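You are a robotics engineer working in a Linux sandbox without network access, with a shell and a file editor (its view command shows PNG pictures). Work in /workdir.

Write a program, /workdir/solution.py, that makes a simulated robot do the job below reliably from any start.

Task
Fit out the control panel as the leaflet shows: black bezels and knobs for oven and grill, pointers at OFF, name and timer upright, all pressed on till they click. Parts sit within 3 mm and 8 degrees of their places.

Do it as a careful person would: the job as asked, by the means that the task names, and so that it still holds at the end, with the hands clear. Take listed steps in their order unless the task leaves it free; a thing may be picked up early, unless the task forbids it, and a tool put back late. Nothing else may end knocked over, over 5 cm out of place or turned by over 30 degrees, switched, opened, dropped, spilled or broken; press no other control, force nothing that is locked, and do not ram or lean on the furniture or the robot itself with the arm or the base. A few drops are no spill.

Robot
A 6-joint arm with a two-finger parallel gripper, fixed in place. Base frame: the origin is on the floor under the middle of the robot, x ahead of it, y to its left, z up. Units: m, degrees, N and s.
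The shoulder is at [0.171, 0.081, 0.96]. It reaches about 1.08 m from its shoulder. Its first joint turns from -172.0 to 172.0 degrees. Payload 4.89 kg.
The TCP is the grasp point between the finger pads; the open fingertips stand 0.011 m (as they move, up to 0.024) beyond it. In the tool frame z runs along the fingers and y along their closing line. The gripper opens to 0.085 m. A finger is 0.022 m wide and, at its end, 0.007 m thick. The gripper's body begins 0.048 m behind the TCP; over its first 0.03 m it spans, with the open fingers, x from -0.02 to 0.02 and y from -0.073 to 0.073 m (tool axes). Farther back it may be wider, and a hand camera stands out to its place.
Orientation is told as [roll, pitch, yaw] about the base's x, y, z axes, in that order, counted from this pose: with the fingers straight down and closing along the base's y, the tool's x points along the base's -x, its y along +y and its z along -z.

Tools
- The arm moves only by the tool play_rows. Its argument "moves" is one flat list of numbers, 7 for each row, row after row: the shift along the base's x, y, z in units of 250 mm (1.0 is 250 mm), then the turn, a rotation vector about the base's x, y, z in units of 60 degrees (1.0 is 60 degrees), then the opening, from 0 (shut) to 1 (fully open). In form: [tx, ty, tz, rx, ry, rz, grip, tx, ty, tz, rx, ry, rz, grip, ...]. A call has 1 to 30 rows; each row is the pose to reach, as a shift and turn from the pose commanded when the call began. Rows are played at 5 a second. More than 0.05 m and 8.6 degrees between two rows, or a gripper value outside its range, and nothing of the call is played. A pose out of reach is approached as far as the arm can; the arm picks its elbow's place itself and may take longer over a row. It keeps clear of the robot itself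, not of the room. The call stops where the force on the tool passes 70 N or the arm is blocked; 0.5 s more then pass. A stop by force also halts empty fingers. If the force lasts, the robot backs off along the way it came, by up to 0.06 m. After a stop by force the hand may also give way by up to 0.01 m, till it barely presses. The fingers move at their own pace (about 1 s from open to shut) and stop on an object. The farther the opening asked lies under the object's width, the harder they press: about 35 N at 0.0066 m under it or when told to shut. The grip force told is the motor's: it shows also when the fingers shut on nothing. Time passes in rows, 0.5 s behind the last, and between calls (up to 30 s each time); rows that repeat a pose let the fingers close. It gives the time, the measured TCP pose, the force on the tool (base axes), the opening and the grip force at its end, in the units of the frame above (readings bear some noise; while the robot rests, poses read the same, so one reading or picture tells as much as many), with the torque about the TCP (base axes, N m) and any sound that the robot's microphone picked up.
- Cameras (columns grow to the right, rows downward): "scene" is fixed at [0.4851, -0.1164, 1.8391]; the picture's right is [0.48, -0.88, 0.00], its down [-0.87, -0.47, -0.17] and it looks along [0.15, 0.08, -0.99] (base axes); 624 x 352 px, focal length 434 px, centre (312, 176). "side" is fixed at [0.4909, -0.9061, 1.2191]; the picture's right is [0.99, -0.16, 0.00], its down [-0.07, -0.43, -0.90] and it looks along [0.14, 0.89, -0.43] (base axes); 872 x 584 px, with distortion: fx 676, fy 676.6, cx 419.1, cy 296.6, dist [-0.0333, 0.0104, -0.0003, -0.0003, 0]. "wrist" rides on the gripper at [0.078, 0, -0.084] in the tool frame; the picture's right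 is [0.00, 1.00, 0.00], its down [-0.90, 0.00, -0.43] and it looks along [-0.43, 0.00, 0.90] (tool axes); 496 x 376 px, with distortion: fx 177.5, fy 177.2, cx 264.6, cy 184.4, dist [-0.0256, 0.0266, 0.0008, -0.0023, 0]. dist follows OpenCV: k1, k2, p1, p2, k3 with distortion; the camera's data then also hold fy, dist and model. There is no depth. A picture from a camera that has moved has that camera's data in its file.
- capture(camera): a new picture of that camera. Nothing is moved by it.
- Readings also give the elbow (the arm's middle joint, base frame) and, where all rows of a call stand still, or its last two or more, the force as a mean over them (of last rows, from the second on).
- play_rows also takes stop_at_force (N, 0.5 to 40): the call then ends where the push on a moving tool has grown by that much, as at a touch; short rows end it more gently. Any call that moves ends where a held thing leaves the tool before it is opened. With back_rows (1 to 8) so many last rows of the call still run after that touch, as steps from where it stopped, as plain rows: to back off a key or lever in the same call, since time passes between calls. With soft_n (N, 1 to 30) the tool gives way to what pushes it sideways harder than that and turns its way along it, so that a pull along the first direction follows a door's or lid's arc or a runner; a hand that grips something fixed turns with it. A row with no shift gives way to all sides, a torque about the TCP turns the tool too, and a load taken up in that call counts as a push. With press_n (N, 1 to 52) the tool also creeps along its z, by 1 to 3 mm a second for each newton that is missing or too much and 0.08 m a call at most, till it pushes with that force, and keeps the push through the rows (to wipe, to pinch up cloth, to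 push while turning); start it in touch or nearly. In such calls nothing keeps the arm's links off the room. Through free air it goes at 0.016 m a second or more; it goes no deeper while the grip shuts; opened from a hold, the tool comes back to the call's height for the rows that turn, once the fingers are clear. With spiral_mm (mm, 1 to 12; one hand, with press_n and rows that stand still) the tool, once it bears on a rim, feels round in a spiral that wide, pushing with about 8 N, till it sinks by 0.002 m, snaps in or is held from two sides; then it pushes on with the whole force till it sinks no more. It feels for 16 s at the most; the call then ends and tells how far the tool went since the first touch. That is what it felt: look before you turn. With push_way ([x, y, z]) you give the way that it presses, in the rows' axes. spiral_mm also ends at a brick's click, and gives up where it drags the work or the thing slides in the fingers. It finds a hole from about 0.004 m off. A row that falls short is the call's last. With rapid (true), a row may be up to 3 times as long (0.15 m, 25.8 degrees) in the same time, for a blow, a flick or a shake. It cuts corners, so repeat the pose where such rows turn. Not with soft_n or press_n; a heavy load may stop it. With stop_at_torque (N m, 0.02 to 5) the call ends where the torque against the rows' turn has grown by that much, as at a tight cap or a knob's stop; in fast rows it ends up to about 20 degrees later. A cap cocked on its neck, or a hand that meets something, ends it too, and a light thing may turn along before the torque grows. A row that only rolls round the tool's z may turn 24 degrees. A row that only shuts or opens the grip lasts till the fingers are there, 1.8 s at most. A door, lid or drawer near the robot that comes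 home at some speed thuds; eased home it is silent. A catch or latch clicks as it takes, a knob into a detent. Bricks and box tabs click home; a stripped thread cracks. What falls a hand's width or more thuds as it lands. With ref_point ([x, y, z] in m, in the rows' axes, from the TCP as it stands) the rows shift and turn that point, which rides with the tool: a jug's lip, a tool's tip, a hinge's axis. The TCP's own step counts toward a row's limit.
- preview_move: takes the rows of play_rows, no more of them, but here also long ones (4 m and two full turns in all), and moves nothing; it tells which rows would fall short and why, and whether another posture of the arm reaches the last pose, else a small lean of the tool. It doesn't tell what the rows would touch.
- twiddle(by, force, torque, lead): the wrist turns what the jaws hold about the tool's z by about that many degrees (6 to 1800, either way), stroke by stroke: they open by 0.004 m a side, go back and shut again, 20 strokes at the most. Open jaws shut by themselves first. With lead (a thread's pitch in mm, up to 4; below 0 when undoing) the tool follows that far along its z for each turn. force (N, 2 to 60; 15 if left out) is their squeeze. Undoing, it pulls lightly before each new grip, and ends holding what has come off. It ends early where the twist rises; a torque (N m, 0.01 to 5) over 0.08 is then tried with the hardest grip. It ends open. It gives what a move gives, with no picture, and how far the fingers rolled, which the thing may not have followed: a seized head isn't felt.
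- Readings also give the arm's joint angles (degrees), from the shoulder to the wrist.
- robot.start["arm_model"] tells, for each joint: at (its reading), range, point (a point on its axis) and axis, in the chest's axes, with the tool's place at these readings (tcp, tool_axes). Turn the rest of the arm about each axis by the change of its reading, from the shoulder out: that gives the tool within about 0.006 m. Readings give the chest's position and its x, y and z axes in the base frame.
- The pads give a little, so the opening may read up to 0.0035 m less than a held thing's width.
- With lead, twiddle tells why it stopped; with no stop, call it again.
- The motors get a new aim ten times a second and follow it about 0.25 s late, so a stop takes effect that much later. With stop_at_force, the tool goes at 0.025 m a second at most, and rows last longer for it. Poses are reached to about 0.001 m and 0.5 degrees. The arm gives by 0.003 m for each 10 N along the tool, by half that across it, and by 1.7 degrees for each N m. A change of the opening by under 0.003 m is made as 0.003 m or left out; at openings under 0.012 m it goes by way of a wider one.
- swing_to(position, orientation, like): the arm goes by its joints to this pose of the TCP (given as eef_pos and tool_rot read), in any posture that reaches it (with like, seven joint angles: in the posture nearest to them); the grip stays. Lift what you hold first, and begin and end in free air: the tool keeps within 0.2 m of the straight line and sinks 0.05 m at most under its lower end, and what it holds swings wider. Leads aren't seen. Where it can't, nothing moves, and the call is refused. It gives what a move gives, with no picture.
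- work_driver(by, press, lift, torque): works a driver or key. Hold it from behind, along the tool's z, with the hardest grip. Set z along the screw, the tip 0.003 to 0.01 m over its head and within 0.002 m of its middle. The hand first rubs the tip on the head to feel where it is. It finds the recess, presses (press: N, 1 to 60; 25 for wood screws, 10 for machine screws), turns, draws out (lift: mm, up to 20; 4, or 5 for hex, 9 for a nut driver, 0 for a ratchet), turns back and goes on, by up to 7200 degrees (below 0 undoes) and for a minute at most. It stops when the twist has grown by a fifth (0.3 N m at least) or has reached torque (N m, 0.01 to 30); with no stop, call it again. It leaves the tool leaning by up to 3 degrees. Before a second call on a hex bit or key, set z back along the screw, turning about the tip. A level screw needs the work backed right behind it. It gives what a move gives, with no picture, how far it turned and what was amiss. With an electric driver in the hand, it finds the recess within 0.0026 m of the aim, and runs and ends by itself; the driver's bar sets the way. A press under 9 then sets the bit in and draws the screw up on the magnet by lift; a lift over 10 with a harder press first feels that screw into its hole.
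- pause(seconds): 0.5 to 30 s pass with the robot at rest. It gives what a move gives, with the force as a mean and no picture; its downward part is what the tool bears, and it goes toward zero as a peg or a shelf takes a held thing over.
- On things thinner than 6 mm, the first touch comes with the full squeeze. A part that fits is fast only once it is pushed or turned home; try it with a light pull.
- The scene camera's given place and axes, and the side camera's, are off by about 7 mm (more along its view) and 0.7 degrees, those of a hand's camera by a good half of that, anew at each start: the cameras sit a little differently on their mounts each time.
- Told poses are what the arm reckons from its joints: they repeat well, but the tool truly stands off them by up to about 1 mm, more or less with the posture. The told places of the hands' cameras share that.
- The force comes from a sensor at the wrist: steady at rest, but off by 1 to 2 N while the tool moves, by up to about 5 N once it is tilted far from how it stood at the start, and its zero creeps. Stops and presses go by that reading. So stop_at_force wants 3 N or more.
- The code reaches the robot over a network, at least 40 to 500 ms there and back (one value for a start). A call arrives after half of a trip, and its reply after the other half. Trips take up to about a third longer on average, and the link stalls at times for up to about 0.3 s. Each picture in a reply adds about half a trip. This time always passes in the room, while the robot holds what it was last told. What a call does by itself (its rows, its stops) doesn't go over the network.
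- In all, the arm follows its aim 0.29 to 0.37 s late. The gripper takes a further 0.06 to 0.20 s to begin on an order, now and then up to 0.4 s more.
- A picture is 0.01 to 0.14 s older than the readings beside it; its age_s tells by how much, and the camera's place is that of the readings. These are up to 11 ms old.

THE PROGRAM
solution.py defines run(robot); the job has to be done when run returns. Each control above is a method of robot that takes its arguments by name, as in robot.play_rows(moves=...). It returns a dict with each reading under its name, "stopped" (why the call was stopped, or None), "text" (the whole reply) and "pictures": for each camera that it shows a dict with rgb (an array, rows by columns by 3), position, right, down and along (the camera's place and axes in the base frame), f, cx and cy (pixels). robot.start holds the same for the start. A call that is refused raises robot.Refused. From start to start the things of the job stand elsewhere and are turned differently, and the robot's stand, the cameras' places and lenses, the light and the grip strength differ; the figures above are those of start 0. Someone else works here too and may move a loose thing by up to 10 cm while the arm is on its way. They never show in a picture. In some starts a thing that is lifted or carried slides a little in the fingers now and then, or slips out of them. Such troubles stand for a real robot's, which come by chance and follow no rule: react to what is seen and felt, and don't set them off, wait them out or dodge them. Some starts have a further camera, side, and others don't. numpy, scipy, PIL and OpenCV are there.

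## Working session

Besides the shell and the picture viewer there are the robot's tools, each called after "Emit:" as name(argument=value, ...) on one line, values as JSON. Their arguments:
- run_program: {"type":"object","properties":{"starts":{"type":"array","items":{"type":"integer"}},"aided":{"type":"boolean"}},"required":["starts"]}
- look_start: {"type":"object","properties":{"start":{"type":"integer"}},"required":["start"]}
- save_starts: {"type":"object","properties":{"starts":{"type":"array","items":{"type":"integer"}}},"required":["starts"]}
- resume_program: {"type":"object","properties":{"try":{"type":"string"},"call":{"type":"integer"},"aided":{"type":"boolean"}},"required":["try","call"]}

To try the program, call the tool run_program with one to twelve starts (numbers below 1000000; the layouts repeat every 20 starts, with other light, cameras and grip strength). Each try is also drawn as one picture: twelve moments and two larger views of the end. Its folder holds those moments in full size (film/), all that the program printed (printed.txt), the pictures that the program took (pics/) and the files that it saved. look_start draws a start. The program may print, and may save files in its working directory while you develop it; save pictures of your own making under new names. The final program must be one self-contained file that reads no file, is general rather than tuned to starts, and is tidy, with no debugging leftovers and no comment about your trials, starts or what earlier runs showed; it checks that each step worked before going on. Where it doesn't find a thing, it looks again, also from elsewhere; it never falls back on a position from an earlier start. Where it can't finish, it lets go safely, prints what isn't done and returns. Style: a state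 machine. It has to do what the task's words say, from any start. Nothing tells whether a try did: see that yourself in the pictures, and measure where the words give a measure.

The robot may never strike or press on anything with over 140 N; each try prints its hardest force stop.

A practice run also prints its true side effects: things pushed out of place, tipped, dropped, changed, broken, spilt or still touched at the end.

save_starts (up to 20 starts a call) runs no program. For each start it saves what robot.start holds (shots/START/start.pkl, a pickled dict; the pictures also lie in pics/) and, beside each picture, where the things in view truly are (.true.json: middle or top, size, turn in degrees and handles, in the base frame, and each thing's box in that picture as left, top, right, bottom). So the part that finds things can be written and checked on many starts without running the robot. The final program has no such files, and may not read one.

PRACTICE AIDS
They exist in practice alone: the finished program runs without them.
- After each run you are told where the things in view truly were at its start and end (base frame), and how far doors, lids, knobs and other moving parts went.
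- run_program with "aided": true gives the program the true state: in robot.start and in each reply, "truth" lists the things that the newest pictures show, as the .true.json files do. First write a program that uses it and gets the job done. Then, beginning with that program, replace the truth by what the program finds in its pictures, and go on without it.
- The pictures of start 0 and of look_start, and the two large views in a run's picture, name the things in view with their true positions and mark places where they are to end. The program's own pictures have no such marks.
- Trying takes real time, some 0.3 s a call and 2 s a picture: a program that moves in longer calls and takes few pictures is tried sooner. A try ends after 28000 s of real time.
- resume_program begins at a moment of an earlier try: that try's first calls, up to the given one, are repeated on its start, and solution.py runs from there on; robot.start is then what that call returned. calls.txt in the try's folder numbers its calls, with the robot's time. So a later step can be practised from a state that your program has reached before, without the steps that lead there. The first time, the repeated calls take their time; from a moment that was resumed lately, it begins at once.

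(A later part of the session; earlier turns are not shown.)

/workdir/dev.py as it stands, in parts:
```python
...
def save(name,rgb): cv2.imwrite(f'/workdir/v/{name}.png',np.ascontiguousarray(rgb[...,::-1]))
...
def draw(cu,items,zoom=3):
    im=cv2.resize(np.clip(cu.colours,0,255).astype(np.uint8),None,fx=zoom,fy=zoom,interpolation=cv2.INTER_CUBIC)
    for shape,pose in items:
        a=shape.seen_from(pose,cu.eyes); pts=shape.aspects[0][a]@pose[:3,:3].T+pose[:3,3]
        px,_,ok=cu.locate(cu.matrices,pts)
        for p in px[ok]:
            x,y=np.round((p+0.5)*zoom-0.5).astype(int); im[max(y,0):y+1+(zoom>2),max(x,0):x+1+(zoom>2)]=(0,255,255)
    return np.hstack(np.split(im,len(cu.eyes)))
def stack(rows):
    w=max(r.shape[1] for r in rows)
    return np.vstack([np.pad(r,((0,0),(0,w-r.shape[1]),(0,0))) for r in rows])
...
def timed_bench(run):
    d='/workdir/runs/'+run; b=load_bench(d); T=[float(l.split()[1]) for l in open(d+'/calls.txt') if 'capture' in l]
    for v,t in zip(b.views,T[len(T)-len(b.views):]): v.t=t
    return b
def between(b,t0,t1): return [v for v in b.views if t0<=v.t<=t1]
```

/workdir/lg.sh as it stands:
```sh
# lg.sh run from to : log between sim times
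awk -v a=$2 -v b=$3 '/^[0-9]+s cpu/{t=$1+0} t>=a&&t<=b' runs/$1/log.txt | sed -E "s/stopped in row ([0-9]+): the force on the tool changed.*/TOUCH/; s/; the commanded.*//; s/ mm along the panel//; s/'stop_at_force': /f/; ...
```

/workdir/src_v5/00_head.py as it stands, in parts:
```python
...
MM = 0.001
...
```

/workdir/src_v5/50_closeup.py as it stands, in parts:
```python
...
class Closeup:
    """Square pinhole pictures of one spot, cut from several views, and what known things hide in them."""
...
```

Emit:
run_program(starts=[76,96,83,81,86,88])

```text
start 76: the program ran to its end; ended at 1295 s after 565 calls; force stops 0; side effects: none; picture: runs/015_start76/film.png
truly, at the start (base frame, m): blue control panel middle [0.985, -0.046, 0.77], turned -90.0 degrees; brass bezel middle [0.712, 0.349, 0.756], turned -28.0 degrees; brass bezel middle [0.746, 0.239, 0.756], turned -90.0 degrees; brass bezel middle [0.746, 0.071, 0.756], turned -90.0 degrees; brass bezel middle [0.746, -0.013, 0.756], turned -90.0 degrees; brass bezel middle [0.835, 0.345, 0.756], turned 155.0 degrees; black bezel middle [0.764, 0.148, 0.756], turned -163.0 degrees; black bezel middle [0.824, 0.239, 0.756], turned -90.0 degrees; timer module middle [0.782, -0.294, 0.763], turned 138.0 degrees; brass pointer knob middle [0.747, -0.126, 0.766], turned -70.0 degrees; brass pointer knob middle [0.699, -0.285, 0.763], turned -63.0 degrees; brass pointer knob middle [0.698, -0.364, 0.762], turned -59.0 degrees; brass pointer knob middle [0.839, -0.102, 0.766], turned 17.0 degrees; brass pointer knob middle [0.824, -0.2, 0.766], turned -160.0 degrees; black pointer knob middle [0.76, -0.221, 0.766], turned -20.0 degrees; black pointer knob middle [0.772, -0.501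, 0.766], turned 129.0 degrees
truly, at the end (base frame, m): blue control panel middle [0.985, -0.046, 0.77], turned -90.0 degrees; brass bezel middle [0.964, 0.144, 0.782], turned 46.0 degrees; brass bezel middle [0.964, 0.074, 0.782], turned -146.0 degrees; brass bezel middle [0.964, 0.004, 0.782], turned -128.0 degrees; brass bezel middle [0.963, -0.066, 0.782], turned -100.0 degrees; brass bezel middle [0.965, 0.214, 0.782], turned 171.0 degrees; black bezel middle [0.962, -0.236, 0.782], turned 148.0 degrees; black bezel middle [0.962, -0.306, 0.782], turned -128.0 degrees; timer module middle [1.009, -0.151, 0.777], turned -90.0 degrees; brass pointer knob middle [0.965, 0.004, 0.801], turned -90.0 degrees; brass pointer knob middle [0.966, 0.214, 0.801], turned -90.0 degrees; brass pointer knob middle [0.966, 0.144, 0.801], turned -90.0 degrees; brass pointer knob middle [0.965, 0.074, 0.801], turned -90.0 degrees; brass pointer knob middle [0.964, -0.066, 0.801], turned -90.0 degrees; black pointer knob middle [0.963, -0.306, 0.801], turned -90.0 degrees; black pointer knob middle [0.963, -0.236, 0.801], turned -90.0 degrees
1s cpu1 SURVEY 
665s cpu192 SEARCH brass bezel at -120
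836s cpu238 SEARCH timer frame at 105
1286s cpu299 LEAVE 
undone [] tries [1, 1, 1, 2, 2, 1, 1, 1, 1, 2, 1, 1, 2, 1, 1, 1, 1, 1, 1, 1] rss 427

start 96: the program ran to its end; ended at 1686 s after 872 calls; force stops 0; side effects: none; picture: runs/015_start96/film.png
truly, at the start (base frame, m): blue control panel middle [0.985, -0.046, 0.77], turned -90.0 degrees; brass bezel middle [0.712, 0.349, 0.756], turned -28.0 degrees; brass bezel middle [0.746, 0.239, 0.756], turned -90.0 degrees; brass bezel middle [0.746, 0.071, 0.756], turned -90.0 degrees; brass bezel middle [0.746, -0.013, 0.756], turned -90.0 degrees; brass bezel middle [0.835, 0.345, 0.756], turned 155.0 degrees; black bezel middle [0.764, 0.148, 0.756], turned -163.0 degrees; black bezel middle [0.824, 0.239, 0.756], turned -90.0 degrees; timer module middle [0.782, -0.294, 0.763], turned 138.0 degrees; brass pointer knob middle [0.747, -0.126, 0.766], turned -70.0 degrees; brass pointer knob middle [0.699, -0.285, 0.763], turned -63.0 degrees; brass pointer knob middle [0.698, -0.364, 0.762], turned -59.0 degrees; brass pointer knob middle [0.839, -0.102, 0.766], turned 17.0 degrees; brass pointer knob middle [0.824, -0.2, 0.766], turned -160.0 degrees; black pointer knob middle [0.76, -0.221, 0.766], turned -20.0 degrees; black pointer knob middle [0.772, -0.501, 0.766], turned 129.0 degrees
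truly, at the end (base frame, m): blue control panel middle [0.985, -0.046, 0.77], turned -90.0 degrees; brass bezel middle [0.964, 0.144, 0.782], turned 50.0 degrees; brass bezel middle [0.963, 0.004, 0.782], turned -140.0 degrees; brass bezel middle [0.964, 0.074, 0.782], turned -136.0 degrees; brass bezel middle [0.963, -0.066, 0.782], turned -98.0 degrees; brass bezel middle [0.965, 0.214, 0.782], turned 175.0 degrees; black bezel middle [0.962, -0.236, 0.782], turned 145.0 degrees; black bezel middle [0.962, -0.306, 0.782], turned -127.0 degrees; timer module middle [1.01, -0.151, 0.777], turned -90.0 degrees; brass pointer knob middle [0.965, 0.074, 0.801], turned -90.0 degrees; brass pointer knob middle [0.966, 0.214, 0.801], turned -90.0 degrees; brass pointer knob middle [0.966, 0.144, 0.801], turned -91.0 degrees; brass pointer knob middle [0.965, 0.004, 0.801], turned -91.0 degrees; brass pointer knob middle [0.964, -0.066, 0.801], turned -90.0 degrees; black pointer knob middle [0.963, -0.236, 0.801], turned -90.0 degrees; black pointer knob middle [0.963, -0.306, 0.801], turned -90.0 degrees
1s cpu1 SURVEY 
193s cpu93 SEARCH timer at 105
235s cpu109 SURVEY timer at 105
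306s cpu155 SURVEY timer at 105
409s cpu205 SURVEY timer at 105
1362s cpu413 SURVEY timer at 105
1427s cpu440 SURVEY timer at 105
1525s cpu469 SURVEY timer at 105
1629s cpu497 SURVEY timer at 105
1678s cpu500 LEAVE 
undone ['timer at 105 mm along the panel', 'timer frame at 105 mm along the panel'] tries [1, 36, 1, 2, 2, 1, 1, 1, 1, 1, 1, 1, 0, 1, 1, 1, 1, 1, 1, 1] rss 549

start 83: the program ran to its end; ended at 1462 s after 653 calls; force stops 0; side effects: none; picture: runs/015_start83/film.png
truly, at the start (base frame, m): blue control panel middle [0.838, -0.074, 0.77], turned -89.0 degrees; brass bezel middle [0.617, 0.359, 0.756], turned 179.0 degrees; brass bezel middle [0.604, 0.246, 0.756], turned -92.0 degrees; brass bezel middle [0.597, 0.078, 0.756], turned -92.0 degrees; brass bezel middle [0.602, -0.023, 0.756], turned -69.0 degrees; brass bezel middle [0.695, 0.316, 0.756], turned -75.0 degrees; black bezel middle [0.6, 0.162, 0.756], turned -92.0 degrees; black bezel middle [0.682, 0.243, 0.756], turned -92.0 degrees; timer module middle [0.674, -0.283, 0.763], turned -90.0 degrees; brass pointer knob middle [0.62, -0.133, 0.766], turned -176.0 degrees; brass pointer knob middle [0.569, -0.304, 0.766], turned 61.0 degrees; brass pointer knob middle [0.597, -0.378, 0.766], turned -30.0 degrees; brass pointer knob middle [0.683, -0.095, 0.766], turned 31.0 degrees; brass pointer knob middle [0.674, -0.2, 0.766], turned -160.0 degrees; black pointer knob middle [0.597, -0.21, 0.766], turned -55.0 degrees; black pointer knob middle [0.638, -0.514, 0.762], turned -33.0 degrees
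truly, at the end (base frame, m): blue control panel middle [0.837, -0.074, 0.77], turned -89.0 degrees; brass bezel middle [0.815, -0.024, 0.782], turned 115.0 degrees; brass bezel middle [0.81, 0.186, 0.782], turned -139.0 degrees; brass bezel middle [0.815, -0.095, 0.782], turned -92.0 degrees; brass bezel middle [0.813, 0.045, 0.782], turned -100.0 degrees; brass bezel middle [0.812, 0.116, 0.782], turned -146.0 degrees; black bezel middle [0.818, -0.264, 0.782], turned -141.0 degrees; black bezel middle [0.819, -0.334, 0.782], turned -135.0 degrees; timer module middle [0.864, -0.178, 0.777], turned -88.0 degrees; brass pointer knob middle [0.815, -0.024, 0.801], turned -89.0 degrees; brass pointer knob middle [0.812, 0.186, 0.801], turned -89.0 degrees; brass pointer knob middle [0.814, 0.046, 0.801], turned -89.0 degrees; brass pointer knob middle [0.813, 0.116, 0.801], turned -89.0 degrees; brass pointer knob middle [0.817, -0.094, 0.801], turned -90.0 degrees; black pointer knob middle [0.821, -0.334, 0.801], turned -89.0 degrees; black pointer knob middle [0.82, -0.264, 0.801], turned -89.0 degrees
2s cpu1 SURVEY 
184s cpu93 SEARCH timer at 105
416s cpu166 SEARCH name plate at -120
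729s cpu254 SEARCH brass bezel at -50
866s cpu294 SEARCH brass bezel at -190
1367s cpu376 SEARCH brass knob at -260
1454s cpu397 LEAVE 
undone [] tries [1, 2, 2, 1, 2, 1, 1, 1, 2, 1, 2, 1, 1, 1, 1, 1, 1, 1, 1, 2] rss 483

start 81: the program ran to its end; ended at 1216 s after 527 calls; force stops 0; side effects: none; picture: runs/015_start81/film.png
truly, at the start (base frame, m): blue control panel middle [0.839, -0.071, 0.77], turned -88.0 degrees; brass bezel middle [0.596, 0.323, 0.756], turned -90.0 degrees; brass bezel middle [0.596, 0.239, 0.756], turned -90.0 degrees; brass bezel middle [0.596, 0.071, 0.756], turned -90.0 degrees; brass bezel middle [0.611, -0.031, 0.756], turned 70.0 degrees; brass bezel middle [0.674, 0.323, 0.756], turned -90.0 degrees; black bezel middle [0.62, 0.148, 0.756], turned 86.0 degrees; black bezel middle [0.674, 0.239, 0.756], turned -90.0 degrees; timer module middle [0.626, -0.283, 0.763], turned 111.0 degrees; brass pointer knob middle [0.597, -0.126, 0.766], turned -70.0 degrees; brass pointer knob middle [0.548, -0.303, 0.763], turned -84.0 degrees; brass pointer knob middle [0.594, -0.371, 0.766], turned -111.0 degrees; brass pointer knob middle [0.675, -0.127, 0.766], turned -100.0 degrees; brass pointer knob middle [0.699, -0.206, 0.766], turned 69.0 degrees; black pointer knob middle [0.608, -0.206, 0.766], turned -122.0 degrees; black pointer knob middle [0.589, -0.495, 0.766], turned 141.0 degrees
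truly, at the end (base frame, m): blue control panel middle [0.839, -0.071, 0.77], turned -88.0 degrees; brass bezel middle [0.818, -0.091, 0.782], turned -118.0 degrees; brass bezel middle [0.813, 0.049, 0.782], turned -138.0 degrees; brass bezel middle [0.815, -0.021, 0.782], turned -127.0 degrees; brass bezel middle [0.81, 0.118, 0.782], turned 50.0 degrees; brass bezel middle [0.808, 0.188, 0.782], turned -66.0 degrees; black bezel middle [0.823, -0.261, 0.782], turned 43.0 degrees; black bezel middle [0.826, -0.331, 0.782], turned -135.0 degrees; timer module middle [0.867, -0.175, 0.777], turned -88.0 degrees; brass pointer knob middle [0.814, 0.048, 0.801], turned -88.0 degrees; brass pointer knob middle [0.81, 0.188, 0.801], turned -89.0 degrees; brass pointer knob middle [0.812, 0.118, 0.801], turned -88.0 degrees; brass pointer knob middle [0.819, -0.091, 0.801], turned -88.0 degrees; brass pointer knob middle [0.817, -0.022, 0.801], turned -88.0 degrees; black pointer knob middle [0.827, -0.331, 0.801], turned -88.0 degrees; black pointer knob middle [0.824, -0.261, 0.801], turned -88.0 degrees
4s cpu1 SURVEY 
1208s cpu268 LEAVE 
undone [] tries [3, 1, 1, 1, 1, 1, 1, 1, 1, 1, 1, 1, 1, 1, 1, 1, 1, 1, 1, 1] rss 409

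start 86: the program ran to its end; ended at 3196 s after 1467 calls; force stops 0; side effects: none; picture: runs/015_start86/film.png
truly, at the start (base frame, m): blue control panel middle [0.832, -0.197, 0.77], turned -91.0 degrees; brass bezel middle [0.559, 0.24, 0.756], turned -155.0 degrees; brass bezel middle [0.581, 0.128, 0.756], turned -179.0 degrees; brass bezel middle [0.596, -0.029, 0.756], turned -90.0 degrees; brass bezel middle [0.596, -0.113, 0.756], turned -90.0 degrees; brass bezel middle [0.699, 0.257, 0.756], turned -143.0 degrees; black bezel middle [0.596, 0.055, 0.756], turned -90.0 degrees; black bezel middle [0.674, 0.139, 0.756], turned -90.0 degrees; timer module middle [0.674, -0.383, 0.763], turned -90.0 degrees; brass pointer knob middle [0.597, -0.226, 0.766], turned -70.0 degrees; brass pointer knob middle [0.578, -0.38, 0.766], turned 103.0 degrees; brass pointer knob middle [0.597, -0.478, 0.766], turned -30.0 degrees; brass pointer knob middle [0.675, -0.227, 0.766], turned -100.0 degrees; brass pointer knob middle [0.675, -0.3, 0.766], turned -160.0 degrees; black pointer knob middle [0.597, -0.31, 0.766], turned -55.0 degrees; black pointer knob middle [0.575, -0.557, 0.766], turned -119.0 degrees
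truly, at the end (base frame, m): blue control panel middle [0.832, -0.197, 0.77], turned -91.0 degrees; brass bezel middle [0.814, -0.007, 0.782], turned 148.0 degrees; brass bezel middle [0.812, -0.077, 0.782], turned 137.0 degrees; brass bezel middle [0.811, -0.147, 0.782], turned -114.0 degrees; brass bezel middle [0.809, -0.216, 0.782], turned -90.0 degrees; brass bezel middle [0.816, 0.063, 0.782], turned 156.0 degrees; black bezel middle [0.804, -0.386, 0.782], turned -120.0 degrees; black bezel middle [0.804, -0.456, 0.782], turned -131.0 degrees; timer module middle [0.854, -0.302, 0.777], turned -91.0 degrees; brass pointer knob middle [0.81, -0.216, 0.801], turned -91.0 degrees; brass pointer knob middle [0.818, 0.064, 0.801], turned -91.0 degrees; brass pointer knob middle [0.814, -0.076, 0.801], turned -92.0 degrees; brass pointer knob middle [0.816, -0.006, 0.801], turned -92.0 degrees; brass pointer knob middle [0.812, -0.146, 0.801], turned -90.0 degrees; black pointer knob middle [0.804, -0.456, 0.801], turned -92.0 degrees; black pointer knob middle [0.806, -0.386, 0.801], turned -91.0 degrees
4s cpu1 SURVEY 
293s cpu112 SEARCH red lamp at 260
829s cpu227 SEARCH timer frame at 105
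1930s cpu365 SEARCH timer frame at 105
2103s cpu395 SEARCH timer frame at 105
3038s cpu526 SEARCH timer frame at 105
3105s cpu542 SEARCH timer frame at 105
3188s cpu553 LEAVE 
undone [] tries [2, 1, 3, 1, 1, 1, 1, 1, 1, 1, 1, 1, 24, 1, 1, 1, 1, 1, 1, 1] rss 625

start 88: the program ran to its end; ended at 1111 s after 518 calls; force stops 0; side effects: none; picture: runs/015_start88/film.png
truly, at the start (base frame, m): blue control panel middle [0.979, -0.014, 0.77], turned -90.0 degrees; brass bezel middle [0.722, 0.384, 0.756], turned 159.0 degrees; brass bezel middle [0.746, 0.289, 0.756], turned -90.0 degrees; brass bezel middle [0.746, 0.121, 0.756], turned -90.0 degrees; brass bezel middle [0.746, 0.037, 0.756], turned -90.0 degrees; brass bezel middle [0.846, 0.402, 0.756], turned -138.0 degrees; black bezel middle [0.701, 0.207, 0.754], turned 76.0 degrees; black bezel middle [0.824, 0.289, 0.756], turned -90.0 degrees; timer module middle [0.849, -0.252, 0.763], turned 137.0 degrees; brass pointer knob middle [0.752, -0.06, 0.766], turned -171.0 degrees; brass pointer knob middle [0.743, -0.233, 0.766], turned 138.0 degrees; brass pointer knob middle [0.743, -0.33, 0.766], turned -32.0 degrees; brass pointer knob middle [0.831, -0.082, 0.766], turned -102.0 degrees; brass pointer knob middle [0.827, -0.155, 0.766], turned -162.0 degrees; black pointer knob middle [0.75, -0.163, 0.766], turned -57.0 degrees; black pointer knob middle [0.727, -0.437, 0.766], turned 50.0 degrees
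truly, at the end (base frame, m): blue control panel middle [0.979, -0.014, 0.77], turned -90.0 degrees; brass bezel middle [0.957, 0.177, 0.782], turned 164.0 degrees; brass bezel middle [0.956, -0.033, 0.782], turned -116.0 degrees; brass bezel middle [0.957, 0.106, 0.782], turned -129.0 degrees; brass bezel middle [0.956, 0.037, 0.782], turned -133.0 degrees; brass bezel middle [0.957, 0.247, 0.782], turned -126.0 degrees; black bezel middle [0.955, -0.203, 0.782], turned -77.0 degrees; black bezel middle [0.955, -0.273, 0.782], turned -127.0 degrees; timer module middle [1.003, -0.118, 0.777], turned -90.0 degrees; brass pointer knob middle [0.959, 0.177, 0.801], turned -91.0 degrees; brass pointer knob middle [0.958, 0.107, 0.801], turned -90.0 degrees; brass pointer knob middle [0.958, 0.037, 0.801], turned -90.0 degrees; brass pointer knob middle [0.959, 0.247, 0.801], turned -91.0 degrees; brass pointer knob middle [0.958, -0.033, 0.801], turned -90.0 degrees; black pointer knob middle [0.957, -0.273, 0.801], turned -91.0 degrees; black pointer knob middle [0.957, -0.203, 0.801], turned -90.0 degrees
2s cpu1 SURVEY 
1103s cpu262 LEAVE 
undone [] tries [1, 1, 2, 1, 2, 1, 1, 1, 1, 1, 1, 1, 1, 1, 1, 1, 1, 1, 1, 1] rss 417
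```

```bash
cd /workdir; bash lg.sh 015_start96 150 240 | cut -c1-230
```

```text
157s cpu92 GRASP timer at 105 pinch1 cost1.5 lean15>15 open68 rise0.0
    call 1  err (0.31 -0.73 0.43) 0.20 F (-0.10 0.50 0.90) w 67.9 
    call 9 {f7} err (-0.19 0.37 -0.37) 0.31 F (-0.40 0.10 0.90) w 67.9 
    call 1  err (0.00 0.00 0.30) 0.00 F (-0.20 0.00 0.70) w 56.2 
170s cpu92 LIFT timer at 105
    call 5 {f12} err (-0.10 0.10 -0.40) 0.00 F (-0.40 0.60 -0.10) w 56.2 
171s cpu93 CARRY timer at 105
    edge 39.6 (40 40 40 40 40) 40
    call 2  err (-0.80 0.21 -0.10) 0.00 F (-0.90 0.20 0.20) w 56.2 
    call 19  err (0.70 0.25 0.50) 0.13 F (0.80 -0.60 -0.30) w 56.2 
178s cpu93 INSERT timer at 105
    call 12 {f5} err (-0.40 -0.55 9.6) 0.15 F (0.40 -0.40 -1.4) w 56.2 TOUCH
    call 6 {'press_n': 10, 'spiral_mm': 4} err (-0.90 0.20 -9.3) 0.91 F (2.3 -0.30 -0.10) w 56.2 stopped in row 6: it sank and bears again, or is held from two sides
    inserted (-1.3 -0.35 0.30)
    call 1  err (0.00 0.00 0.00) 0.00 F (1.2 -0.10 -0.70) w 67.9 
    call 1  err (-0.90 -0.75 0.00) 0.00 F (1.0 0.30 -0.20) w 67.9 
188s cpu93 PRESS timer at 105
    call 2  err (0.64 0.60 -0.84) 0.21 F (0.60 -0.40 -1.1) w 0.00 
    call 7 {f4} err (0.24 -0.50 3.2) 0.12 F (0.40 -0.10 3.1) w 0.00 
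    call 1  err (-0.50 -0.70 -3.0) 0.14 F (0.80 -0.20 -0.50) w 0.00 
193s cpu93 SEARCH timer at 105
    call 4  err (0.49 0.27 0.36) 0.24 F (0.50 -0.10 0.20) w 85.0 
    call 4  err (-0.14 0.79 0.01) 0.29 F (0.60 0.40 -0.80) w 85.0 
    call 4  err (-0.11 -1.0 0.34) 0.38 F (0.40 -0.10 -0.30) w 85.0 
199s cpu106 CHOOSE timer at 105
199s cpu106 INSPECT timer at 105 rss368
    call 13  err (0.17 1.0 -0.36) 0.25 F (0.30 -0.40 0.00) w 85.0 
    call 3  err (-0.05 -0.82 0.40) 0.33 F (0.10 0.10 0.50) w 85.0 
    call 3  err (0.25 1.5 -0.10) 0.43 F (0.50 0.00 0.50) w 85.0 
    call 3  err (-0.76 -0.63 -0.50) 0.30 F (0.80 0.10 0.50) w 85.0 
    call 3  err (0.14 0.77 0.10) 0.46 F (0.80 -0.20 0.60) w 85.0 
    call 3  err (-0.16 -1.5 0.16) 0.27 F (0.40 0.00 0.60) w 85.0 
    call 3  err (1.3 1.6 -0.08) 0.30 F (0.70 -0.10 0.20) w 85.0 
    call 4  err (-0.78 -2.1 0.11) 0.17 F (0.80 0.00 0.10) w 85.0 
    call 4  err (-0.22 0.64 -0.44) 0.27 F (0.90 0.00 -0.70) w 85.0 
    panel 41 0.23 0.00
    inspected button at 105 0.20 0.57 0.32 0.00
235s cpu109 CHOOSE timer at 105
235s cpu109 PLAN_PART timer at 105
235s cpu109 SURVEY timer at 105
    call 16  err (-0.21 0.45 0.62) 0.31 F (0.70 -0.60 -0.30) w 85.0 
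    call 5  err (0.33 0.02 -0.77) 0.20 F (0.90 0.60 0.00) w 85.0 
    call 5  err (-0.25 -0.64 0.71) 0.14 F (1.3 0.40 -0.50) w 85.0 
    call 5  err (0.13 0.03 -0.29) 0.18 F (0.50 0.10 -1.1) w 85.0 
    call 12  err (0.12 -0.05 0.22) 0.33 F (0.30 0.40 -0.10) w 85.0 
    call 4  err (0.25 0.68 0.00) 0.11 F (0.20 -0.20 0.20) w 85.0 
    call 4  err (-0.06 -1.0 -0.10) 0.11 F (0.40 -0.50 0.40) w 85.0 
    call 4  err (0.24 0.82 0.10) 0.11 F (0.50 -0.50 0.40) w 85.0 
    call 4  err (0.24 0.09 0.40) 0.12 F (0.00 -0.10 0.30) w 85.0 
    call 4  err (-0.16 -0.04 -0.20) 0.12 F (0.40 0.30 0.40) w 85.0 
    call 4  err (-0.36 -0.37 -0.20) 0.21 F (0.40 -0.50 0.10) w 85.0 
    call 4  err (0.53 0.59 -0.10) 0.21 F (0.40 -0.20 0.20) w 85.0 
    call 4  err (-0.17 -0.84 -0.10) 0.21 F (0.20 -0.30 0.90) w 85.0 
    call 4  err (-0.07 0.23 0.00) 0.36 F (0.70 -0.40 0.10) w 85.0 
    call 24  err (-0.34 -0.24 -0.24) 0.48 F (-0.20 -0.10 0.50) w 85.0 
    call 4  err (0.69 0.32 0.30) 0.38 F (0.50 -0.60 0.50) w 85.0 
    call 4  err (-0.11 -0.15 0.40) 0.24 F (0.30 0.00 0.40) w 85.0 
    call 4  err (0.10 -0.42 0.00) 0.34 F (0.30 0.00 0.10) w 85.0 
    call 4  err (0.20 1.4 -0.20) 0.28 F (0.20 0.10 0.10) w 85.0 
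    call 4  err (-0.00 -0.35 0.00) 0.40 F (0.40 0.40 0.50) w 85.0 
    call 4  err (-0.40 0.18 0.00) 0.29 F (0.10 -0.30 0.30) w 85.0 
    call 4  err (0.30 -0.19 -0.30) 0.16 F (0.20 0.00 0.60) w 85.0 
    call 4  err (-0.96 -0.62 0.45) 0.16 F (-0.10 -0.10 0.10) w 85.0 
    call 8  err (0.57 0.05 -0.26) 0.09 F (0.60 -0.50 -0.70) w 85.0 
    call 5  err (-0.53 0.50 0.10) 0.23 F (0.70 0.00 -0.50) w 85.0 
    call 5  err (0.12 0.11 0.38) 0.10 F (0.90 -0.60 -0.20) w 85.0 
    call 5  err (0.59 -0.32 -0.16) 0.27 F (1.3 -0.50 -1.1) w 85.0 
```

```bash
cd /workdir; bash lg.sh 015_start86 790 1150 | grep -v "^    call [0-9]*  err.*w [0-9.]* $" | cut -c1-200
```

```text
795s cpu224 PRESS brass bezel at -260
    call 8 {f4} err (0.31 -0.08 3.5) 0.22 F (-0.60 0.70 0.60) w 30.4 TOUCH
    call 6 {'press_n': 30} err (0.10 -0.40 0.20) 0.17 F (-9.2 0.50 30.8) w 28.1 
    pressed 30 (0.41 -0.48 -0.34) 0
    call 2  err (-0.90 0.70 -15.7) 0.30 F (-1.2 0.00 -0.60) w 30.0 stopped in row 2: the held thing left the tool
804s cpu224 CHOOSE brass bezel at -260
804s cpu224 PLAN_PART timer frame at 105
804s cpu225 LOOK timer frame at 105 rss388
    still timer frame 0.71 0.59 0.93
    part timer frame (719.7 -560.3 753.8) tilt 25.6 yaw 90.2 0.67 0.60 False True d015_look_timer_frame.png
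814s cpu227 GRASP timer frame at 105 pinch1 cost1.2 lean11>15 open81 rise0.0
    call 9 {f7} err (-0.18 -0.09 -0.10) 0.20 F (-0.70 0.30 0.00) w 81.3 
823s cpu227 LIFT timer frame at 105
    call 5 {f12} err (-0.10 0.40 -0.70) 0.00 F (-1.3 -0.90 -0.40) w 68.8 
825s cpu227 CARRY timer frame at 105
    call 10  err (-54.1 -110.9 18.2) 11.3 F (-1.2 0.00 -0.30) w 0.00 stopped in row 7: the held thing left the tool
829s cpu227 SEARCH timer frame at 105
844s cpu241 CHOOSE timer frame at 105
844s cpu242 PLAN_PART timer frame at 105
844s cpu242 LOOK timer frame at 105 rss390
    still timer frame 0.55 0.60 2.0
    part timer frame (720.3 -474.7 753.2) tilt 24.6 yaw 90.0 0.58 0.58 False True d016_look_timer_frame.png
866s cpu249 GRASP timer frame at 105 pinch1 cost1.2 lean10>15 open81 rise0.0
    call 8 {f7} err (0.30 -0.09 0.32) 0.37 F (-0.80 0.00 1.2) w 81.3 
879s cpu249 LIFT timer frame at 105
    call 5 {f12} err (-0.30 0.00 -0.60) 0.00 F (-1.6 -0.80 -0.70) w 69.2 
881s cpu249 CARRY timer frame at 105
884s cpu249 INSERT timer frame at 105
    call 9 {f5} err (0.29 -0.49 3.4) 0.39 F (-0.40 1.0 -0.60) w 68.8 TOUCH
    inserted (0.29 -0.49 3.4)
890s cpu249 PRESS timer frame at 105
    call 8 {f4} err (-0.06 0.11 3.9) 0.04 F (-1.1 0.20 0.20) w 56.6 TOUCH
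    call 6 {'press_n': 30} err (0.00 -0.10 0.00) 0.10 F (-8.4 3.5 31.0) w 56.6 
    pressed 30 (-0.06 0.01 -0.09) 0
    call 6 {'press_n': 45} err (0.10 -0.80 -1.5) 0.36 F (-10.5 3.5 51.4) w 61.9 
    pressed 45 (0.04 -0.79 -1.6) 0
    call 2  err (-0.70 0.80 -30.5) 0.64 F (0.00 0.20 -0.90) w 54.7 stopped in row 2: the held thing left the tool
901s cpu251 GRASP timer frame at 105 pinch0 cost2.5 lean0>0 open55 REST
    call 8 {f7} err (0.14 0.31 0.16) 0.32 F (-0.60 -0.30 -0.30) w 56.6 
911s cpu251 LIFT timer frame at 105
    call 5 {f12} err (0.40 0.00 0.30) 0.00 F (-1.1 1.4 -0.80) w 42.9 
913s cpu251 CARRY timer frame at 105
917s cpu251 SET_DOWN timer frame at 105
    call 15 {f4} err (0.40 -0.23 8.1) 0.15 F (-1.4 0.80 0.30) w 42.9 TOUCH
923s cpu251 CHOOSE timer frame at 105
923s cpu251 INSPECT timer frame at 105 rss399
    panel 29 0.10 0.05
    inspected black bezel at 260 0.67 0.68 0.54 0.00
    inspected black bezel at 190 0.68 0.67 0.35 0.00
    inspected brass bezel at 20 0.74 0.74 0.25 0.00
    inspected brass bezel at -50 0.71 0.74 0.50 0.00
    inspected brass bezel at -120 0.74 0.75 0.30 0.00
    inspected brass bezel at -190 0.75 0.76 0.34 0.00
    inspected brass bezel at -260 0.84 0.78 0.49 0.00
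945s cpu255 CHOOSE timer frame at 105
945s cpu255 PLAN_PART timer frame at 105
945s cpu256 LOOK timer frame at 105 rss399
    still timer frame 0.76 0.75 1.2
    part timer frame (637.2 139.8 757.5) tilt 0.00 yaw 0.02 0.79 0.76 True True d017_look_timer_frame.png
959s cpu260 GRASP timer frame at 105 pinch0 cost0.7 lean0>0 open55 rise0.0
    call 9 {f7} err (-0.22 -0.19 -0.04) 0.34 F (-0.90 -0.30 -0.30) w 54.7 
970s cpu260 LIFT timer frame at 105
    call 5 {f12} err (-0.30 0.10 -0.00) 0.00 F (-0.20 0.10 -0.80) w 42.9 
972s cpu260 CARRY timer frame at 105
    edge 42.1 (44 44 44 44 44) 44
977s cpu260 INSERT timer frame at 105
    call 10 {f5} err (0.03 0.48 0.70) 0.10 F (-0.60 0.00 -0.60) w 42.9 
    inserted (0.03 0.48 0.70)
983s cpu260 PRESS timer frame at 105
    call 8 {f4} err (0.24 -0.39 3.8) 0.06 F (-1.9 -0.10 -0.20) w 58.1 TOUCH
    call 6 {'press_n': 30} err (0.30 0.10 0.00) 0.20 F (-8.0 3.9 28.5) w 55.9 
    pressed 30 (0.54 -0.29 -0.19) 0
    call 6 {'press_n': 45} err (0.90 -0.70 -30.2) 0.10 F (0.10 -0.20 9.7) w 72.6 
    pressed 45 (1.4 -0.99 -30.4) 0
    call 2  err (-1.4 0.90 -7.8) 0.22 F (0.20 0.40 -0.40) w 60.4 stopped in row 2: the held thing left the tool
996s cpu261 GRASP timer frame at 105 pinch0 cost2.5 lean0>0 open55 REST
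    call 8 {f7} err (-0.26 0.51 0.16) 0.29 F (-0.40 -0.20 -0.70) w 54.7 
1006s cpu262 LIFT timer frame at 105
    call 5 {f12} err (-0.40 -0.20 -0.10) 0.10 F (-0.90 0.40 -0.60) w 42.9 
1008s cpu262 CARRY timer frame at 105
1012s cpu262 SET_DOWN timer frame at 105
    call 15 {f4} err (0.49 -1.0 1.7) 0.28 F (-0.90 -0.10 0.20) w 42.9 TOUCH
1019s cpu262 CHOOSE timer frame at 105
1019s cpu262 INSPECT timer frame at 105 rss399
    panel 34 0.04 0.06
1042s cpu265 CHOOSE timer frame at 105
1042s cpu265 PLAN_PART timer frame at 105
1042s cpu266 LOOK timer frame at 105 rss399
    still timer frame 0.74 0.75 1.8
    part timer frame (637.2 139.2 757.5) tilt 0.00 yaw -0.21 0.79 0.75 True True d018_look_timer_frame.png
1056s cpu271 GRASP timer frame at 105 pinch0 cost0.7 lean0>0 open55 rise0.0
    call 8 {f7} err (0.55 0.08 -0.14) 0.15 F (-0.90 0.40 -0.90) w 54.7 
1067s cpu271 LIFT timer frame at 105
    call 5 {f12} err (-0.40 0.30 -0.30) 0.00 F (-0.80 0.20 -1.7) w 42.9 
1069s cpu271 CARRY timer frame at 105
    edge 41.4 (44 44 44 44 44) 44
1075s cpu271 INSERT timer frame at 105
    call 9 {f5} err (-0.05 0.26 0.20) 0.15 F (-0.60 0.10 -0.60) w 42.9 
    inserted (-0.05 0.26 0.20)
1080s cpu271 PRESS timer frame at 105
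    call 8 {f4} err (0.14 -0.29 3.6) 0.11 F (-0.20 -0.20 0.30) w 58.1 TOUCH
    call 6 {'press_n': 30} err (0.20 0.70 1.4) 0.30 F (-5.4 3.4 27.8) w 51.3 
    pressed 30 (0.34 0.41 1.0) 0
    call 6 {'press_n': 45} err (0.30 -1.1 -3.0) 0.70 F (-11.9 4.0 45.4) w 61.9 
    pressed 45 (0.64 -0.69 -2.0) 0
    call 2  err (-0.20 0.50 -26.4) 0.61 F (-0.60 0.30 -1.6) w 54.7 stopped in row 2: the held thing left the tool
1093s cpu273 GRASP timer frame at 105 pinch0 cost2.5 lean0>0 open55 REST
    call 8 {f7} err (-0.06 0.41 -0.24) 0.12 F (-0.40 0.00 -0.50) w 54.7 
1103s cpu273 LIFT timer frame at 105
    call 5 {f12} err (0.00 0.30 0.20) 0.00 F (-0.90 -0.40 -2.1) w 42.9 
1105s cpu273 CARRY timer frame at 105
1109s cpu273 SET_DOWN timer frame at 105
    call 15 {f4} err (-0.91 -0.73 1.9) 0.15 F (-0.70 0.70 0.60) w 42.9 TOUCH
1116s cpu273 CHOOSE timer frame at 105
1116s cpu274 INSPECT timer frame at 105 rss412
    panel 29 0.15 0.05
1139s cpu277 CHOOSE timer frame at 105
1139s cpu277 PLAN_PART timer frame at 105
1139s cpu278 LOOK timer frame at 105 rss412
    still timer frame 0.76 0.76 1.9
    part timer frame (636.6 139.5 757.5) tilt 0.00 yaw 0.01 0.80 0.77 True True d019_look_timer_frame.png
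```

```bash
cd /workdir; for r in runs/01[1245]_start*; do echo "$r $(awk '/PRESS timer frame/{p=1;next} /^[0-9]+s cpu/{p=0} p&&/press_n/{print}' $r/log.txt | sed -E 's/.*press_n.: ([0-9]+).*err (\([^)]*\)) [^ ]+ F (\([^)]*\)) w ([0-9.]+)(.*)/[\1 \2 F\3 w\4\5]/' | head -3 | tr '\n' ' ')"; done | cut -c1-260; echo; awk '/PRESS timer frame/{p=1;print;next} /^[0-9]+s cpu/{p=0} /inserted/{i=$0} p&&/press_n|pressed/{print i " | " $0}' runs/015_start86/log.txt | grep -v "pressed\|PRESS" | cut -c1-170
```

```text
runs/011_start61 [30 (0.00 0.20 -1.3) F(-8.8 3.2 30.1) w56.8  heard: snap] 
runs/011_start66 [30 (0.60 -1.0 -1.3) F(-8.3 0.40 28.7) w57.2  heard: snap] 
runs/011_start68 [30 (0.10 -0.30 -1.3) F(-4.6 1.6 29.7) w56.5  heard: snap] 
runs/011_start69 [30 (0.50 0.00 -1.4) F(-7.7 3.2 29.3) w56.4  heard: snap] 
runs/011_start70 [30 (0.30 0.00 -1.1) F(-6.5 2.2 29.5) w57.3  heard: snap] 
runs/011_start72 [30 (-0.40 -0.60 -1.4) F(-4.8 0.50 30.5) w57.2  heard: snap] 
runs/012_start49 [30 (0.30 0.20 -1.1) F(-6.7 4.1 30.9) w56.3  heard: snap] 
runs/012_start63 [30 (0.20 0.10 0.10) F(-7.4 4.1 32.3) w51.3  heard: snap] 
runs/012_start67 [30 (0.30 -0.70 -1.2) F(-5.0 1.7 28.8) w56.8  heard: snap] 
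runs/012_start71 [30 (0.40 0.20 -1.0) F(-5.9 4.5 29.7) w56.3  heard: snap] 
runs/012_start74 [30 (0.20 0.00 -3.9) F(-5.0 2.7 28.0) w65.7  heard: snap] 
runs/012_start76 [30 (-0.40 -0.40 -1.4) F(-5.8 2.8 29.3) w56.4  heard: snap] 
runs/014_start63 [30 (0.10 -0.20 -1.0) F(-9.1 1.8 29.4) w57.1  heard: snap] 
runs/014_start76 [30 (-0.10 0.20 -1.2) F(-5.1 2.6 29.6) w56.4  heard: snap] 
runs/014_start93 [30 (0.10 -0.50 -0.60) F(-5.8 3.4 31.2) w54.3  heard: snap] 
runs/014_start95 [30 (0.30 -0.10 -0.80) F(-7.5 2.4 32.3) w56.0  heard: snap] 
runs/014_start97 [30 (0.20 0.00 -0.90) F(-7.9 3.5 30.2) w56.5  heard: snap] 
runs/014_start99 [30 (0.10 0.60 -0.80) F(-8.5 4.4 33.8) w56.0  heard: snap] 
runs/015_start76 [30 (0.00 0.80 -1.3) F(-5.7 3.0 28.9) w56.9  heard: snap] 
runs/015_start81 [30 (0.50 -0.60 -1.0) F(-7.1 1.6 30.4) w56.1  heard: snap] 
runs/015_start83 [30 (0.00 0.00 -1.2) F(-6.6 1.6 30.5) w56.4  heard: snap] 
runs/015_start86 [30 (0.00 -0.10 0.00) F(-8.4 3.5 31.0) w56.6 ] [45 (0.10 -0.80 -1.5) F(-10.5 3.5 51.4) w61.9 ] [30 (0.30 0.10 0.00) F(-8.0 3.9 28.5) w55.9 ] 
runs/015_start88 [30 (-0.20 -0.20 -1.2) F(-6.5 1.3 30.1) w56.4  heard: snap] 
runs/015_start96 

    inserted (0.29 -0.49 3.4) |     call 6 {'press_n': 30} err (0.00 -0.10 0.00) 0.10 F (-8.4 3.5 31.0) w 56.6 
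    inserted (0.29 -0.49 3.4) |     call 6 {'press_n': 45} err (0.10 -0.80 -1.5) 0.36 F (-10.5 3.5 51.4) w 61.9 
    inserted (0.03 0.48 0.70) |     call 6 {'press_n': 30} err (0.30 0.10 0.00) 0.20 F (-8.0 3.9 28.5) w 55.9 
    inserted (0.03 0.48 0.70) |     call 6 {'press_n': 45} err (0.90 -0.70 -30.2) 0.10 F (0.10 -0.20 9.7) w 72.6 
    inserted (-0.05 0.26 0.20) |     call 6 {'press_n': 30} err (0.20 0.70 1.4) 0.30 F (-5.4 3.4 27.8) w 51.3 
    inserted (-0.05 0.26 0.20) |     call 6 {'press_n': 45} err (0.30 -1.1 -3.0) 0.70 F (-11.9 4.0 45.4) w 61.9 
    inserted (0.24 0.43 2.5) |     call 6 {'press_n': 30} err (0.00 -1.0 0.10) 0.63 F (-7.2 2.2 34.0) w 56.2 
    inserted (0.24 0.43 2.5) |     call 6 {'press_n': 45} err (0.10 -0.10 -1.8) 0.32 F (-13.8 2.9 48.9) w 61.9 
    inserted (1.4 1.7 3.2) |     call 6 {'press_n': 30} err (0.10 0.00 0.00) 0.14 F (-7.8 5.2 29.4) w 56.6 
    inserted (1.4 1.7 3.2) |     call 6 {'press_n': 45} err (-0.20 -0.70 -0.60) 0.36 F (-11.7 5.7 43.8) w 58.5 
    inserted (1.4 1.9 0.00) |     call 6 {'press_n': 30} err (0.70 -0.70 -0.80) 0.14 F (-7.3 2.6 28.0) w 59.7 
    inserted (1.4 1.9 0.00) |     call 6 {'press_n': 45} err (0.80 -4.2 -0.60) 0.63 F (-1.1 -0.20 -0.50) w 57.8 stopped in row 3: the held thing left the tool; the comman
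    inserted (1.7 1.3 2.0) |     call 6 {'press_n': 30} err (0.00 -0.50 -0.30) 0.58 F (-7.2 1.9 31.3) w 57.8 
    inserted (1.7 1.3 2.0) |     call 6 {'press_n': 45} err (-0.30 -0.10 -0.10) 0.14 F (-10.5 3.3 45.1) w 57.8 
    inserted (-0.66 1.1 3.9) |     call 6 {'press_n': 30} err (-0.10 -0.80 0.20) 0.30 F (-9.6 3.3 31.9) w 56.2 
    inserted (-0.66 1.1 3.9) |     call 6 {'press_n': 45} err (-0.10 0.00 -1.4) 0.14 F (-12.6 3.6 46.8) w 61.2 
    inserted (0.03 0.29 0.10) |     call 6 {'press_n': 30} err (0.40 -0.90 -2.0) 0.58 F (-6.1 3.2 28.4) w 62.7 
    inserted (0.03 0.29 0.10) |     call 6 {'press_n': 45} err (0.10 -0.20 -0.20) 0.14 F (-10.0 4.9 45.0) w 62.7 
    inserted (-0.15 0.48 0.20) |     call 6 {'press_n': 30} err (0.20 -0.20 0.20) 0.10 F (-8.9 2.5 30.8) w 56.2 
    inserted (-0.15 0.48 0.20) |     call 6 {'press_n': 45} err (0.00 -0.20 -1.7) 0.20 F (-11.4 4.1 44.2) w 61.6 
    inserted (-0.18 0.21 0.20) |     call 6 {'press_n': 30} err (0.10 0.50 -0.50) 0.37 F (-6.4 3.1 28.0) w 58.5 
    inserted (-0.18 0.21 0.20) |     call 6 {'press_n': 45} err (1.2 1.2 -3.1) 0.55 F (-3.5 -0.50 3.9) w 59.7 stopped in row 6: the held thing left the tool; the commande
    inserted (0.34 0.20 -0.04) |     call 6 {'press_n': 30} err (0.00 -0.10 0.20) 0.10 F (-6.6 1.9 31.1) w 56.2 
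    inserted (0.34 0.20 -0.04) |     call 6 {'press_n': 45} err (-0.10 -0.50 -2.1) 0.20 F (-12.2 5.0 51.9) w 63.5 
    inserted (0.35 2.7 7.2) |     call 6 {'press_n': 30} err (0.00 -0.40 -0.30) 0.46 F (-6.2 1.4 29.5) w 57.8 
    inserted (0.35 2.7 7.2) |     call 6 {'press_n': 45} err (0.00 0.00 -0.10) 0.00 F (-9.8 3.0 45.3) w 57.8 
    inserted (0.13 0.47 0.40) |     call 6 {'press_n': 30} err (0.10 0.50 0.20) 0.14 F (-8.5 3.5 29.5) w 55.9 
    inserted (0.13 0.47 0.40) |     call 6 {'press_n': 45} err (0.00 -0.70 -1.6) 0.32 F (-13.8 4.2 49.9) w 61.2 
    inserted (0.63 -0.10 0.80) |     call 6 {'press_n': 30} err (-0.20 0.30 -0.50) 0.51 F (-7.3 1.7 31.7) w 59.7 
    inserted (0.63 -0.10 0.80) |     call 6 {'press_n': 45} err (0.70 -1.2 -1.7) 0.22 F (-14.3 2.9 44.9) w 63.1 
    inserted (-0.16 -0.17 -0.10) |     call 6 {'press_n': 30} err (0.20 -0.70 0.40) 0.50 F (-8.0 1.8 30.7) w 56.2 
    inserted (-0.16 -0.17 -0.10) |     call 6 {'press_n': 45} err (0.00 -0.30 -1.8) 0.14 F (-12.3 4.1 42.9) w 61.9 
    inserted (-0.15 0.08 0.10) |     call 6 {'press_n': 30} err (0.50 0.20 0.20) 0.42 F (-9.8 4.0 30.8) w 55.9 
    inserted (-0.15 0.08 0.10) |     call 6 {'press_n': 45} err (-0.40 -0.60 -1.8) 0.42 F (-12.4 3.3 55.1) w 61.9 
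    inserted (0.42 0.29 0.30) |     call 6 {'press_n': 30} err (0.30 0.60 -0.20) 0.24 F (-9.1 3.0 28.7) w 57.4 
    inserted (0.42 0.29 0.30) |     call 6 {'press_n': 45} err (0.00 -0.50 -1.9) 0.28 F (-12.0 5.9 48.5) w 62.3 
    inserted (0.63 -0.30 1.2) |     call 6 {'press_n': 30} err (0.30 -0.60 -1.1) 0.14 F (-7.5 2.6 30.2) w 55.9  heard: snap
```

```bash
cd /workdir; bash lg.sh 015_start86 2930 3200 | grep -v "^    call [0-9]*  err.*w [0-9.]* $" | cut -c1-200
```

```text
2932s cpu517 GRASP timer frame at 105 pinch0 cost0.7 lean0>0 open55 rise0.0
    call 9 {f7} err (-0.73 0.14 -0.14) 0.17 F (-0.80 0.00 -0.70) w 55.1 
2942s cpu517 LIFT timer frame at 105
    call 5 {f12} err (0.00 0.10 -0.30) 0.00 F (-1.3 0.00 -2.2) w 42.9 
2944s cpu517 CARRY timer frame at 105
    edge 26.5 (28 28 28 28 28) 28
2948s cpu517 INSERT timer frame at 105
    call 9 {f5} err (0.42 0.29 0.30) 0.10 F (-1.4 -0.40 -0.80) w 42.9 
    inserted (0.42 0.29 0.30)
2954s cpu517 PRESS timer frame at 105
    call 8 {f4} err (0.34 0.01 3.6) 0.28 F (-2.8 0.10 -0.20) w 58.1 TOUCH
    call 6 {'press_n': 30} err (0.30 0.60 -0.20) 0.24 F (-9.1 3.0 28.7) w 57.4 
    pressed 30 (0.64 0.61 -0.59) 0
    call 6 {'press_n': 45} err (0.00 -0.50 -1.9) 0.28 F (-12.0 5.9 48.5) w 62.3 
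    pressed 45 (0.64 0.11 -2.5) 0
    call 2  err (-0.60 0.30 -29.5) 0.64 F (-2.1 -0.80 -1.2) w 55.5 stopped in row 2: the held thing left the tool
2966s cpu519 GRASP timer frame at 105 pinch0 cost2.5 lean0>0 open55 REST
    call 9 {f7} err (-0.36 0.21 -0.54) 0.48 F (-0.90 -0.20 -0.40) w 55.5 
2977s cpu519 LIFT timer frame at 105
    call 5 {f12} err (0.20 -0.30 -0.20) 0.00 F (-1.7 -0.70 -2.1) w 43.3 
2979s cpu519 CARRY timer frame at 105
2982s cpu519 SET_DOWN timer frame at 105
    call 15 {f4} err (-0.27 0.25 2.3) 0.29 F (-1.6 -0.50 0.20) w 43.3 TOUCH
2989s cpu519 CHOOSE timer frame at 105
2989s cpu520 INSPECT timer frame at 105 rss575
    panel 30 0.07 0.05
3010s cpu523 CHOOSE timer frame at 105
3010s cpu523 PLAN_PART timer frame at 105
3010s cpu524 LOOK timer frame at 105 rss583
    still timer frame 0.80 0.75 0.87
    part timer frame (640.9 -297.8 757.5) tilt 0.00 yaw -30.0 0.79 0.73 True True d042_look_timer_frame.png
3022s cpu526 GRASP timer frame at 105 pinch0 cost0.7 lean0>0 open55 rise0.0
    call 8 {f7} err (0.04 0.26 -0.04) 0.31 F (-2.4 -1.1 -1.2) w 54.7 
3031s cpu526 LIFT timer frame at 105
    call 5 {f12} err (-0.20 0.20 -0.60) 0.10 F (-1.3 -0.10 -2.2) w 42.9 
3033s cpu526 CARRY timer frame at 105
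    edge 26.8 (28 28 28 28 28) 28
    call 10  err (-67.2 2.1 5.0) 21.6 F (-1.7 -0.60 -1.4) w 6.5 stopped in row 7: the held thing left the tool
3038s cpu526 SEARCH timer frame at 105
3053s cpu530 CHOOSE timer frame at 105
3053s cpu530 PLAN_PART timer frame at 105
3053s cpu531 LOOK timer frame at 105 rss593
    still timer frame 0.40 0.63 1.0
    part timer frame (739.9 -302.5 759.4) tilt 133.7 yaw 88.5 0.39 0.58 False True d043_look_timer_frame.png
3068s cpu539 GRASP timer frame at 105 pinchRESCUE cost7.4 lean14>46 open82 REST
    call 8 {f7} err (-0.14 0.05 0.18) 0.42 F (-1.6 -0.80 -0.60) w 81.3 
3084s cpu539 LIFT timer frame at 105
    call 5 {f12} err (-0.30 0.00 -1.2) 0.00 F (-1.8 -1.5 -1.7) w 69.2 
3086s cpu540 CARRY timer frame at 105
3089s cpu540 SET_DOWN timer frame at 105
    call 16 {f4} err (0.44 -0.17 1.6) 0.36 F (-0.50 0.00 0.50) w 69.2 
3096s cpu540 CHOOSE timer frame at 105
3096s cpu540 PLAN_PART timer frame at 105
3096s cpu541 LOOK timer frame at 105 rss625
    still timer frame -0.49 0.10 1.9
3105s cpu542 SEARCH timer frame at 105
    still timer frame 0.74 0.73 0.53
3122s cpu546 CHOOSE timer frame at 105
3122s cpu546 PLAN_PART timer frame at 105
3122s cpu547 LOOK timer frame at 105 rss625
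    still timer frame 0.75 0.76 0.34
    part timer frame (623.5 -290.9 757.5) tilt 0.00 yaw 59.9 0.73 0.74 True True d044_look_timer_frame.png
3136s cpu549 GRASP timer frame at 105 pinch0 cost0.8 lean0>0 open55 rise0.0
    call 9 {f7} err (0.20 -0.16 0.16) 0.33 F (-1.1 0.00 -1.4) w 54.7 
3145s cpu549 LIFT timer frame at 105
    call 5 {f12} err (-0.30 0.10 -0.50) 0.00 F (-1.5 -0.90 -2.5) w 42.9 
3147s cpu549 CARRY timer frame at 105
    edge 44.3 (48 48 48 48 48) 48
3152s cpu549 INSERT timer frame at 105
    call 9 {f5} err (0.63 -0.30 1.2) 0.16 F (-1.1 -0.10 -0.80) w 42.9 TOUCH
    inserted (0.63 -0.30 1.2)
3157s cpu549 PRESS timer frame at 105
    call 8 {f4} err (-0.26 0.61 4.9) 0.12 F (-1.4 -0.30 -0.90) w 58.1 TOUCH
    call 6 {'press_n': 30} err (0.30 -0.60 -1.1) 0.14 F (-7.5 2.6 30.2) w 55.9  heard: snap
    pressed 30 (0.04 0.01 -0.19) 1
    call 2  err (-1.1 0.40 -18.8) 0.20 F (-1.4 0.40 -1.8) w 57.4 stopped in row 2: the held thing left the tool
3167s cpu549 CHOOSE timer frame at 105
3167s cpu550 INSPECT  rss625
    panel 29 0.04 0.03
    inspected timer frame at 105 0.27 0.65 0.21 0.13
3188s cpu553 CHOOSE 
3188s cpu553 LEAVE 
```

```bash
cd /workdir; export OMP_NUM_THREADS=1 OPENBLAS_NUM_THREADS=1; cat > t39.py <<'E'
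from dev import *
b=timed_bench('015_start86'); rows=[]
for t0,t1,mid in ((945,959,(637.2,139.8,757.5)),(1042,1056,(637.2,139.2,757.5)),(3010,3022,(640.9,-297.8,757.5)),(3122,3136,(623.5,-290.9,757.5))):
    vs=between(b,t0,t1)[:3]; mid=np.array(mid)*MM
    cu=Closeup(vs,mid,0.05,b.fixtures,b.felt,0.4*MM); im=draw(cu,[],1).copy(); im=cv2.resize(im,None,fx=1.2,fy=1.2,interpolation=cv2.INTER_CUBIC)
    cv2.putText(im,str(t0),(2,14),0,0.5,(255,255,255)); rows.append(im)
save('a',stack(rows))
E
python3 t39.py
```

```text
(no output)
```

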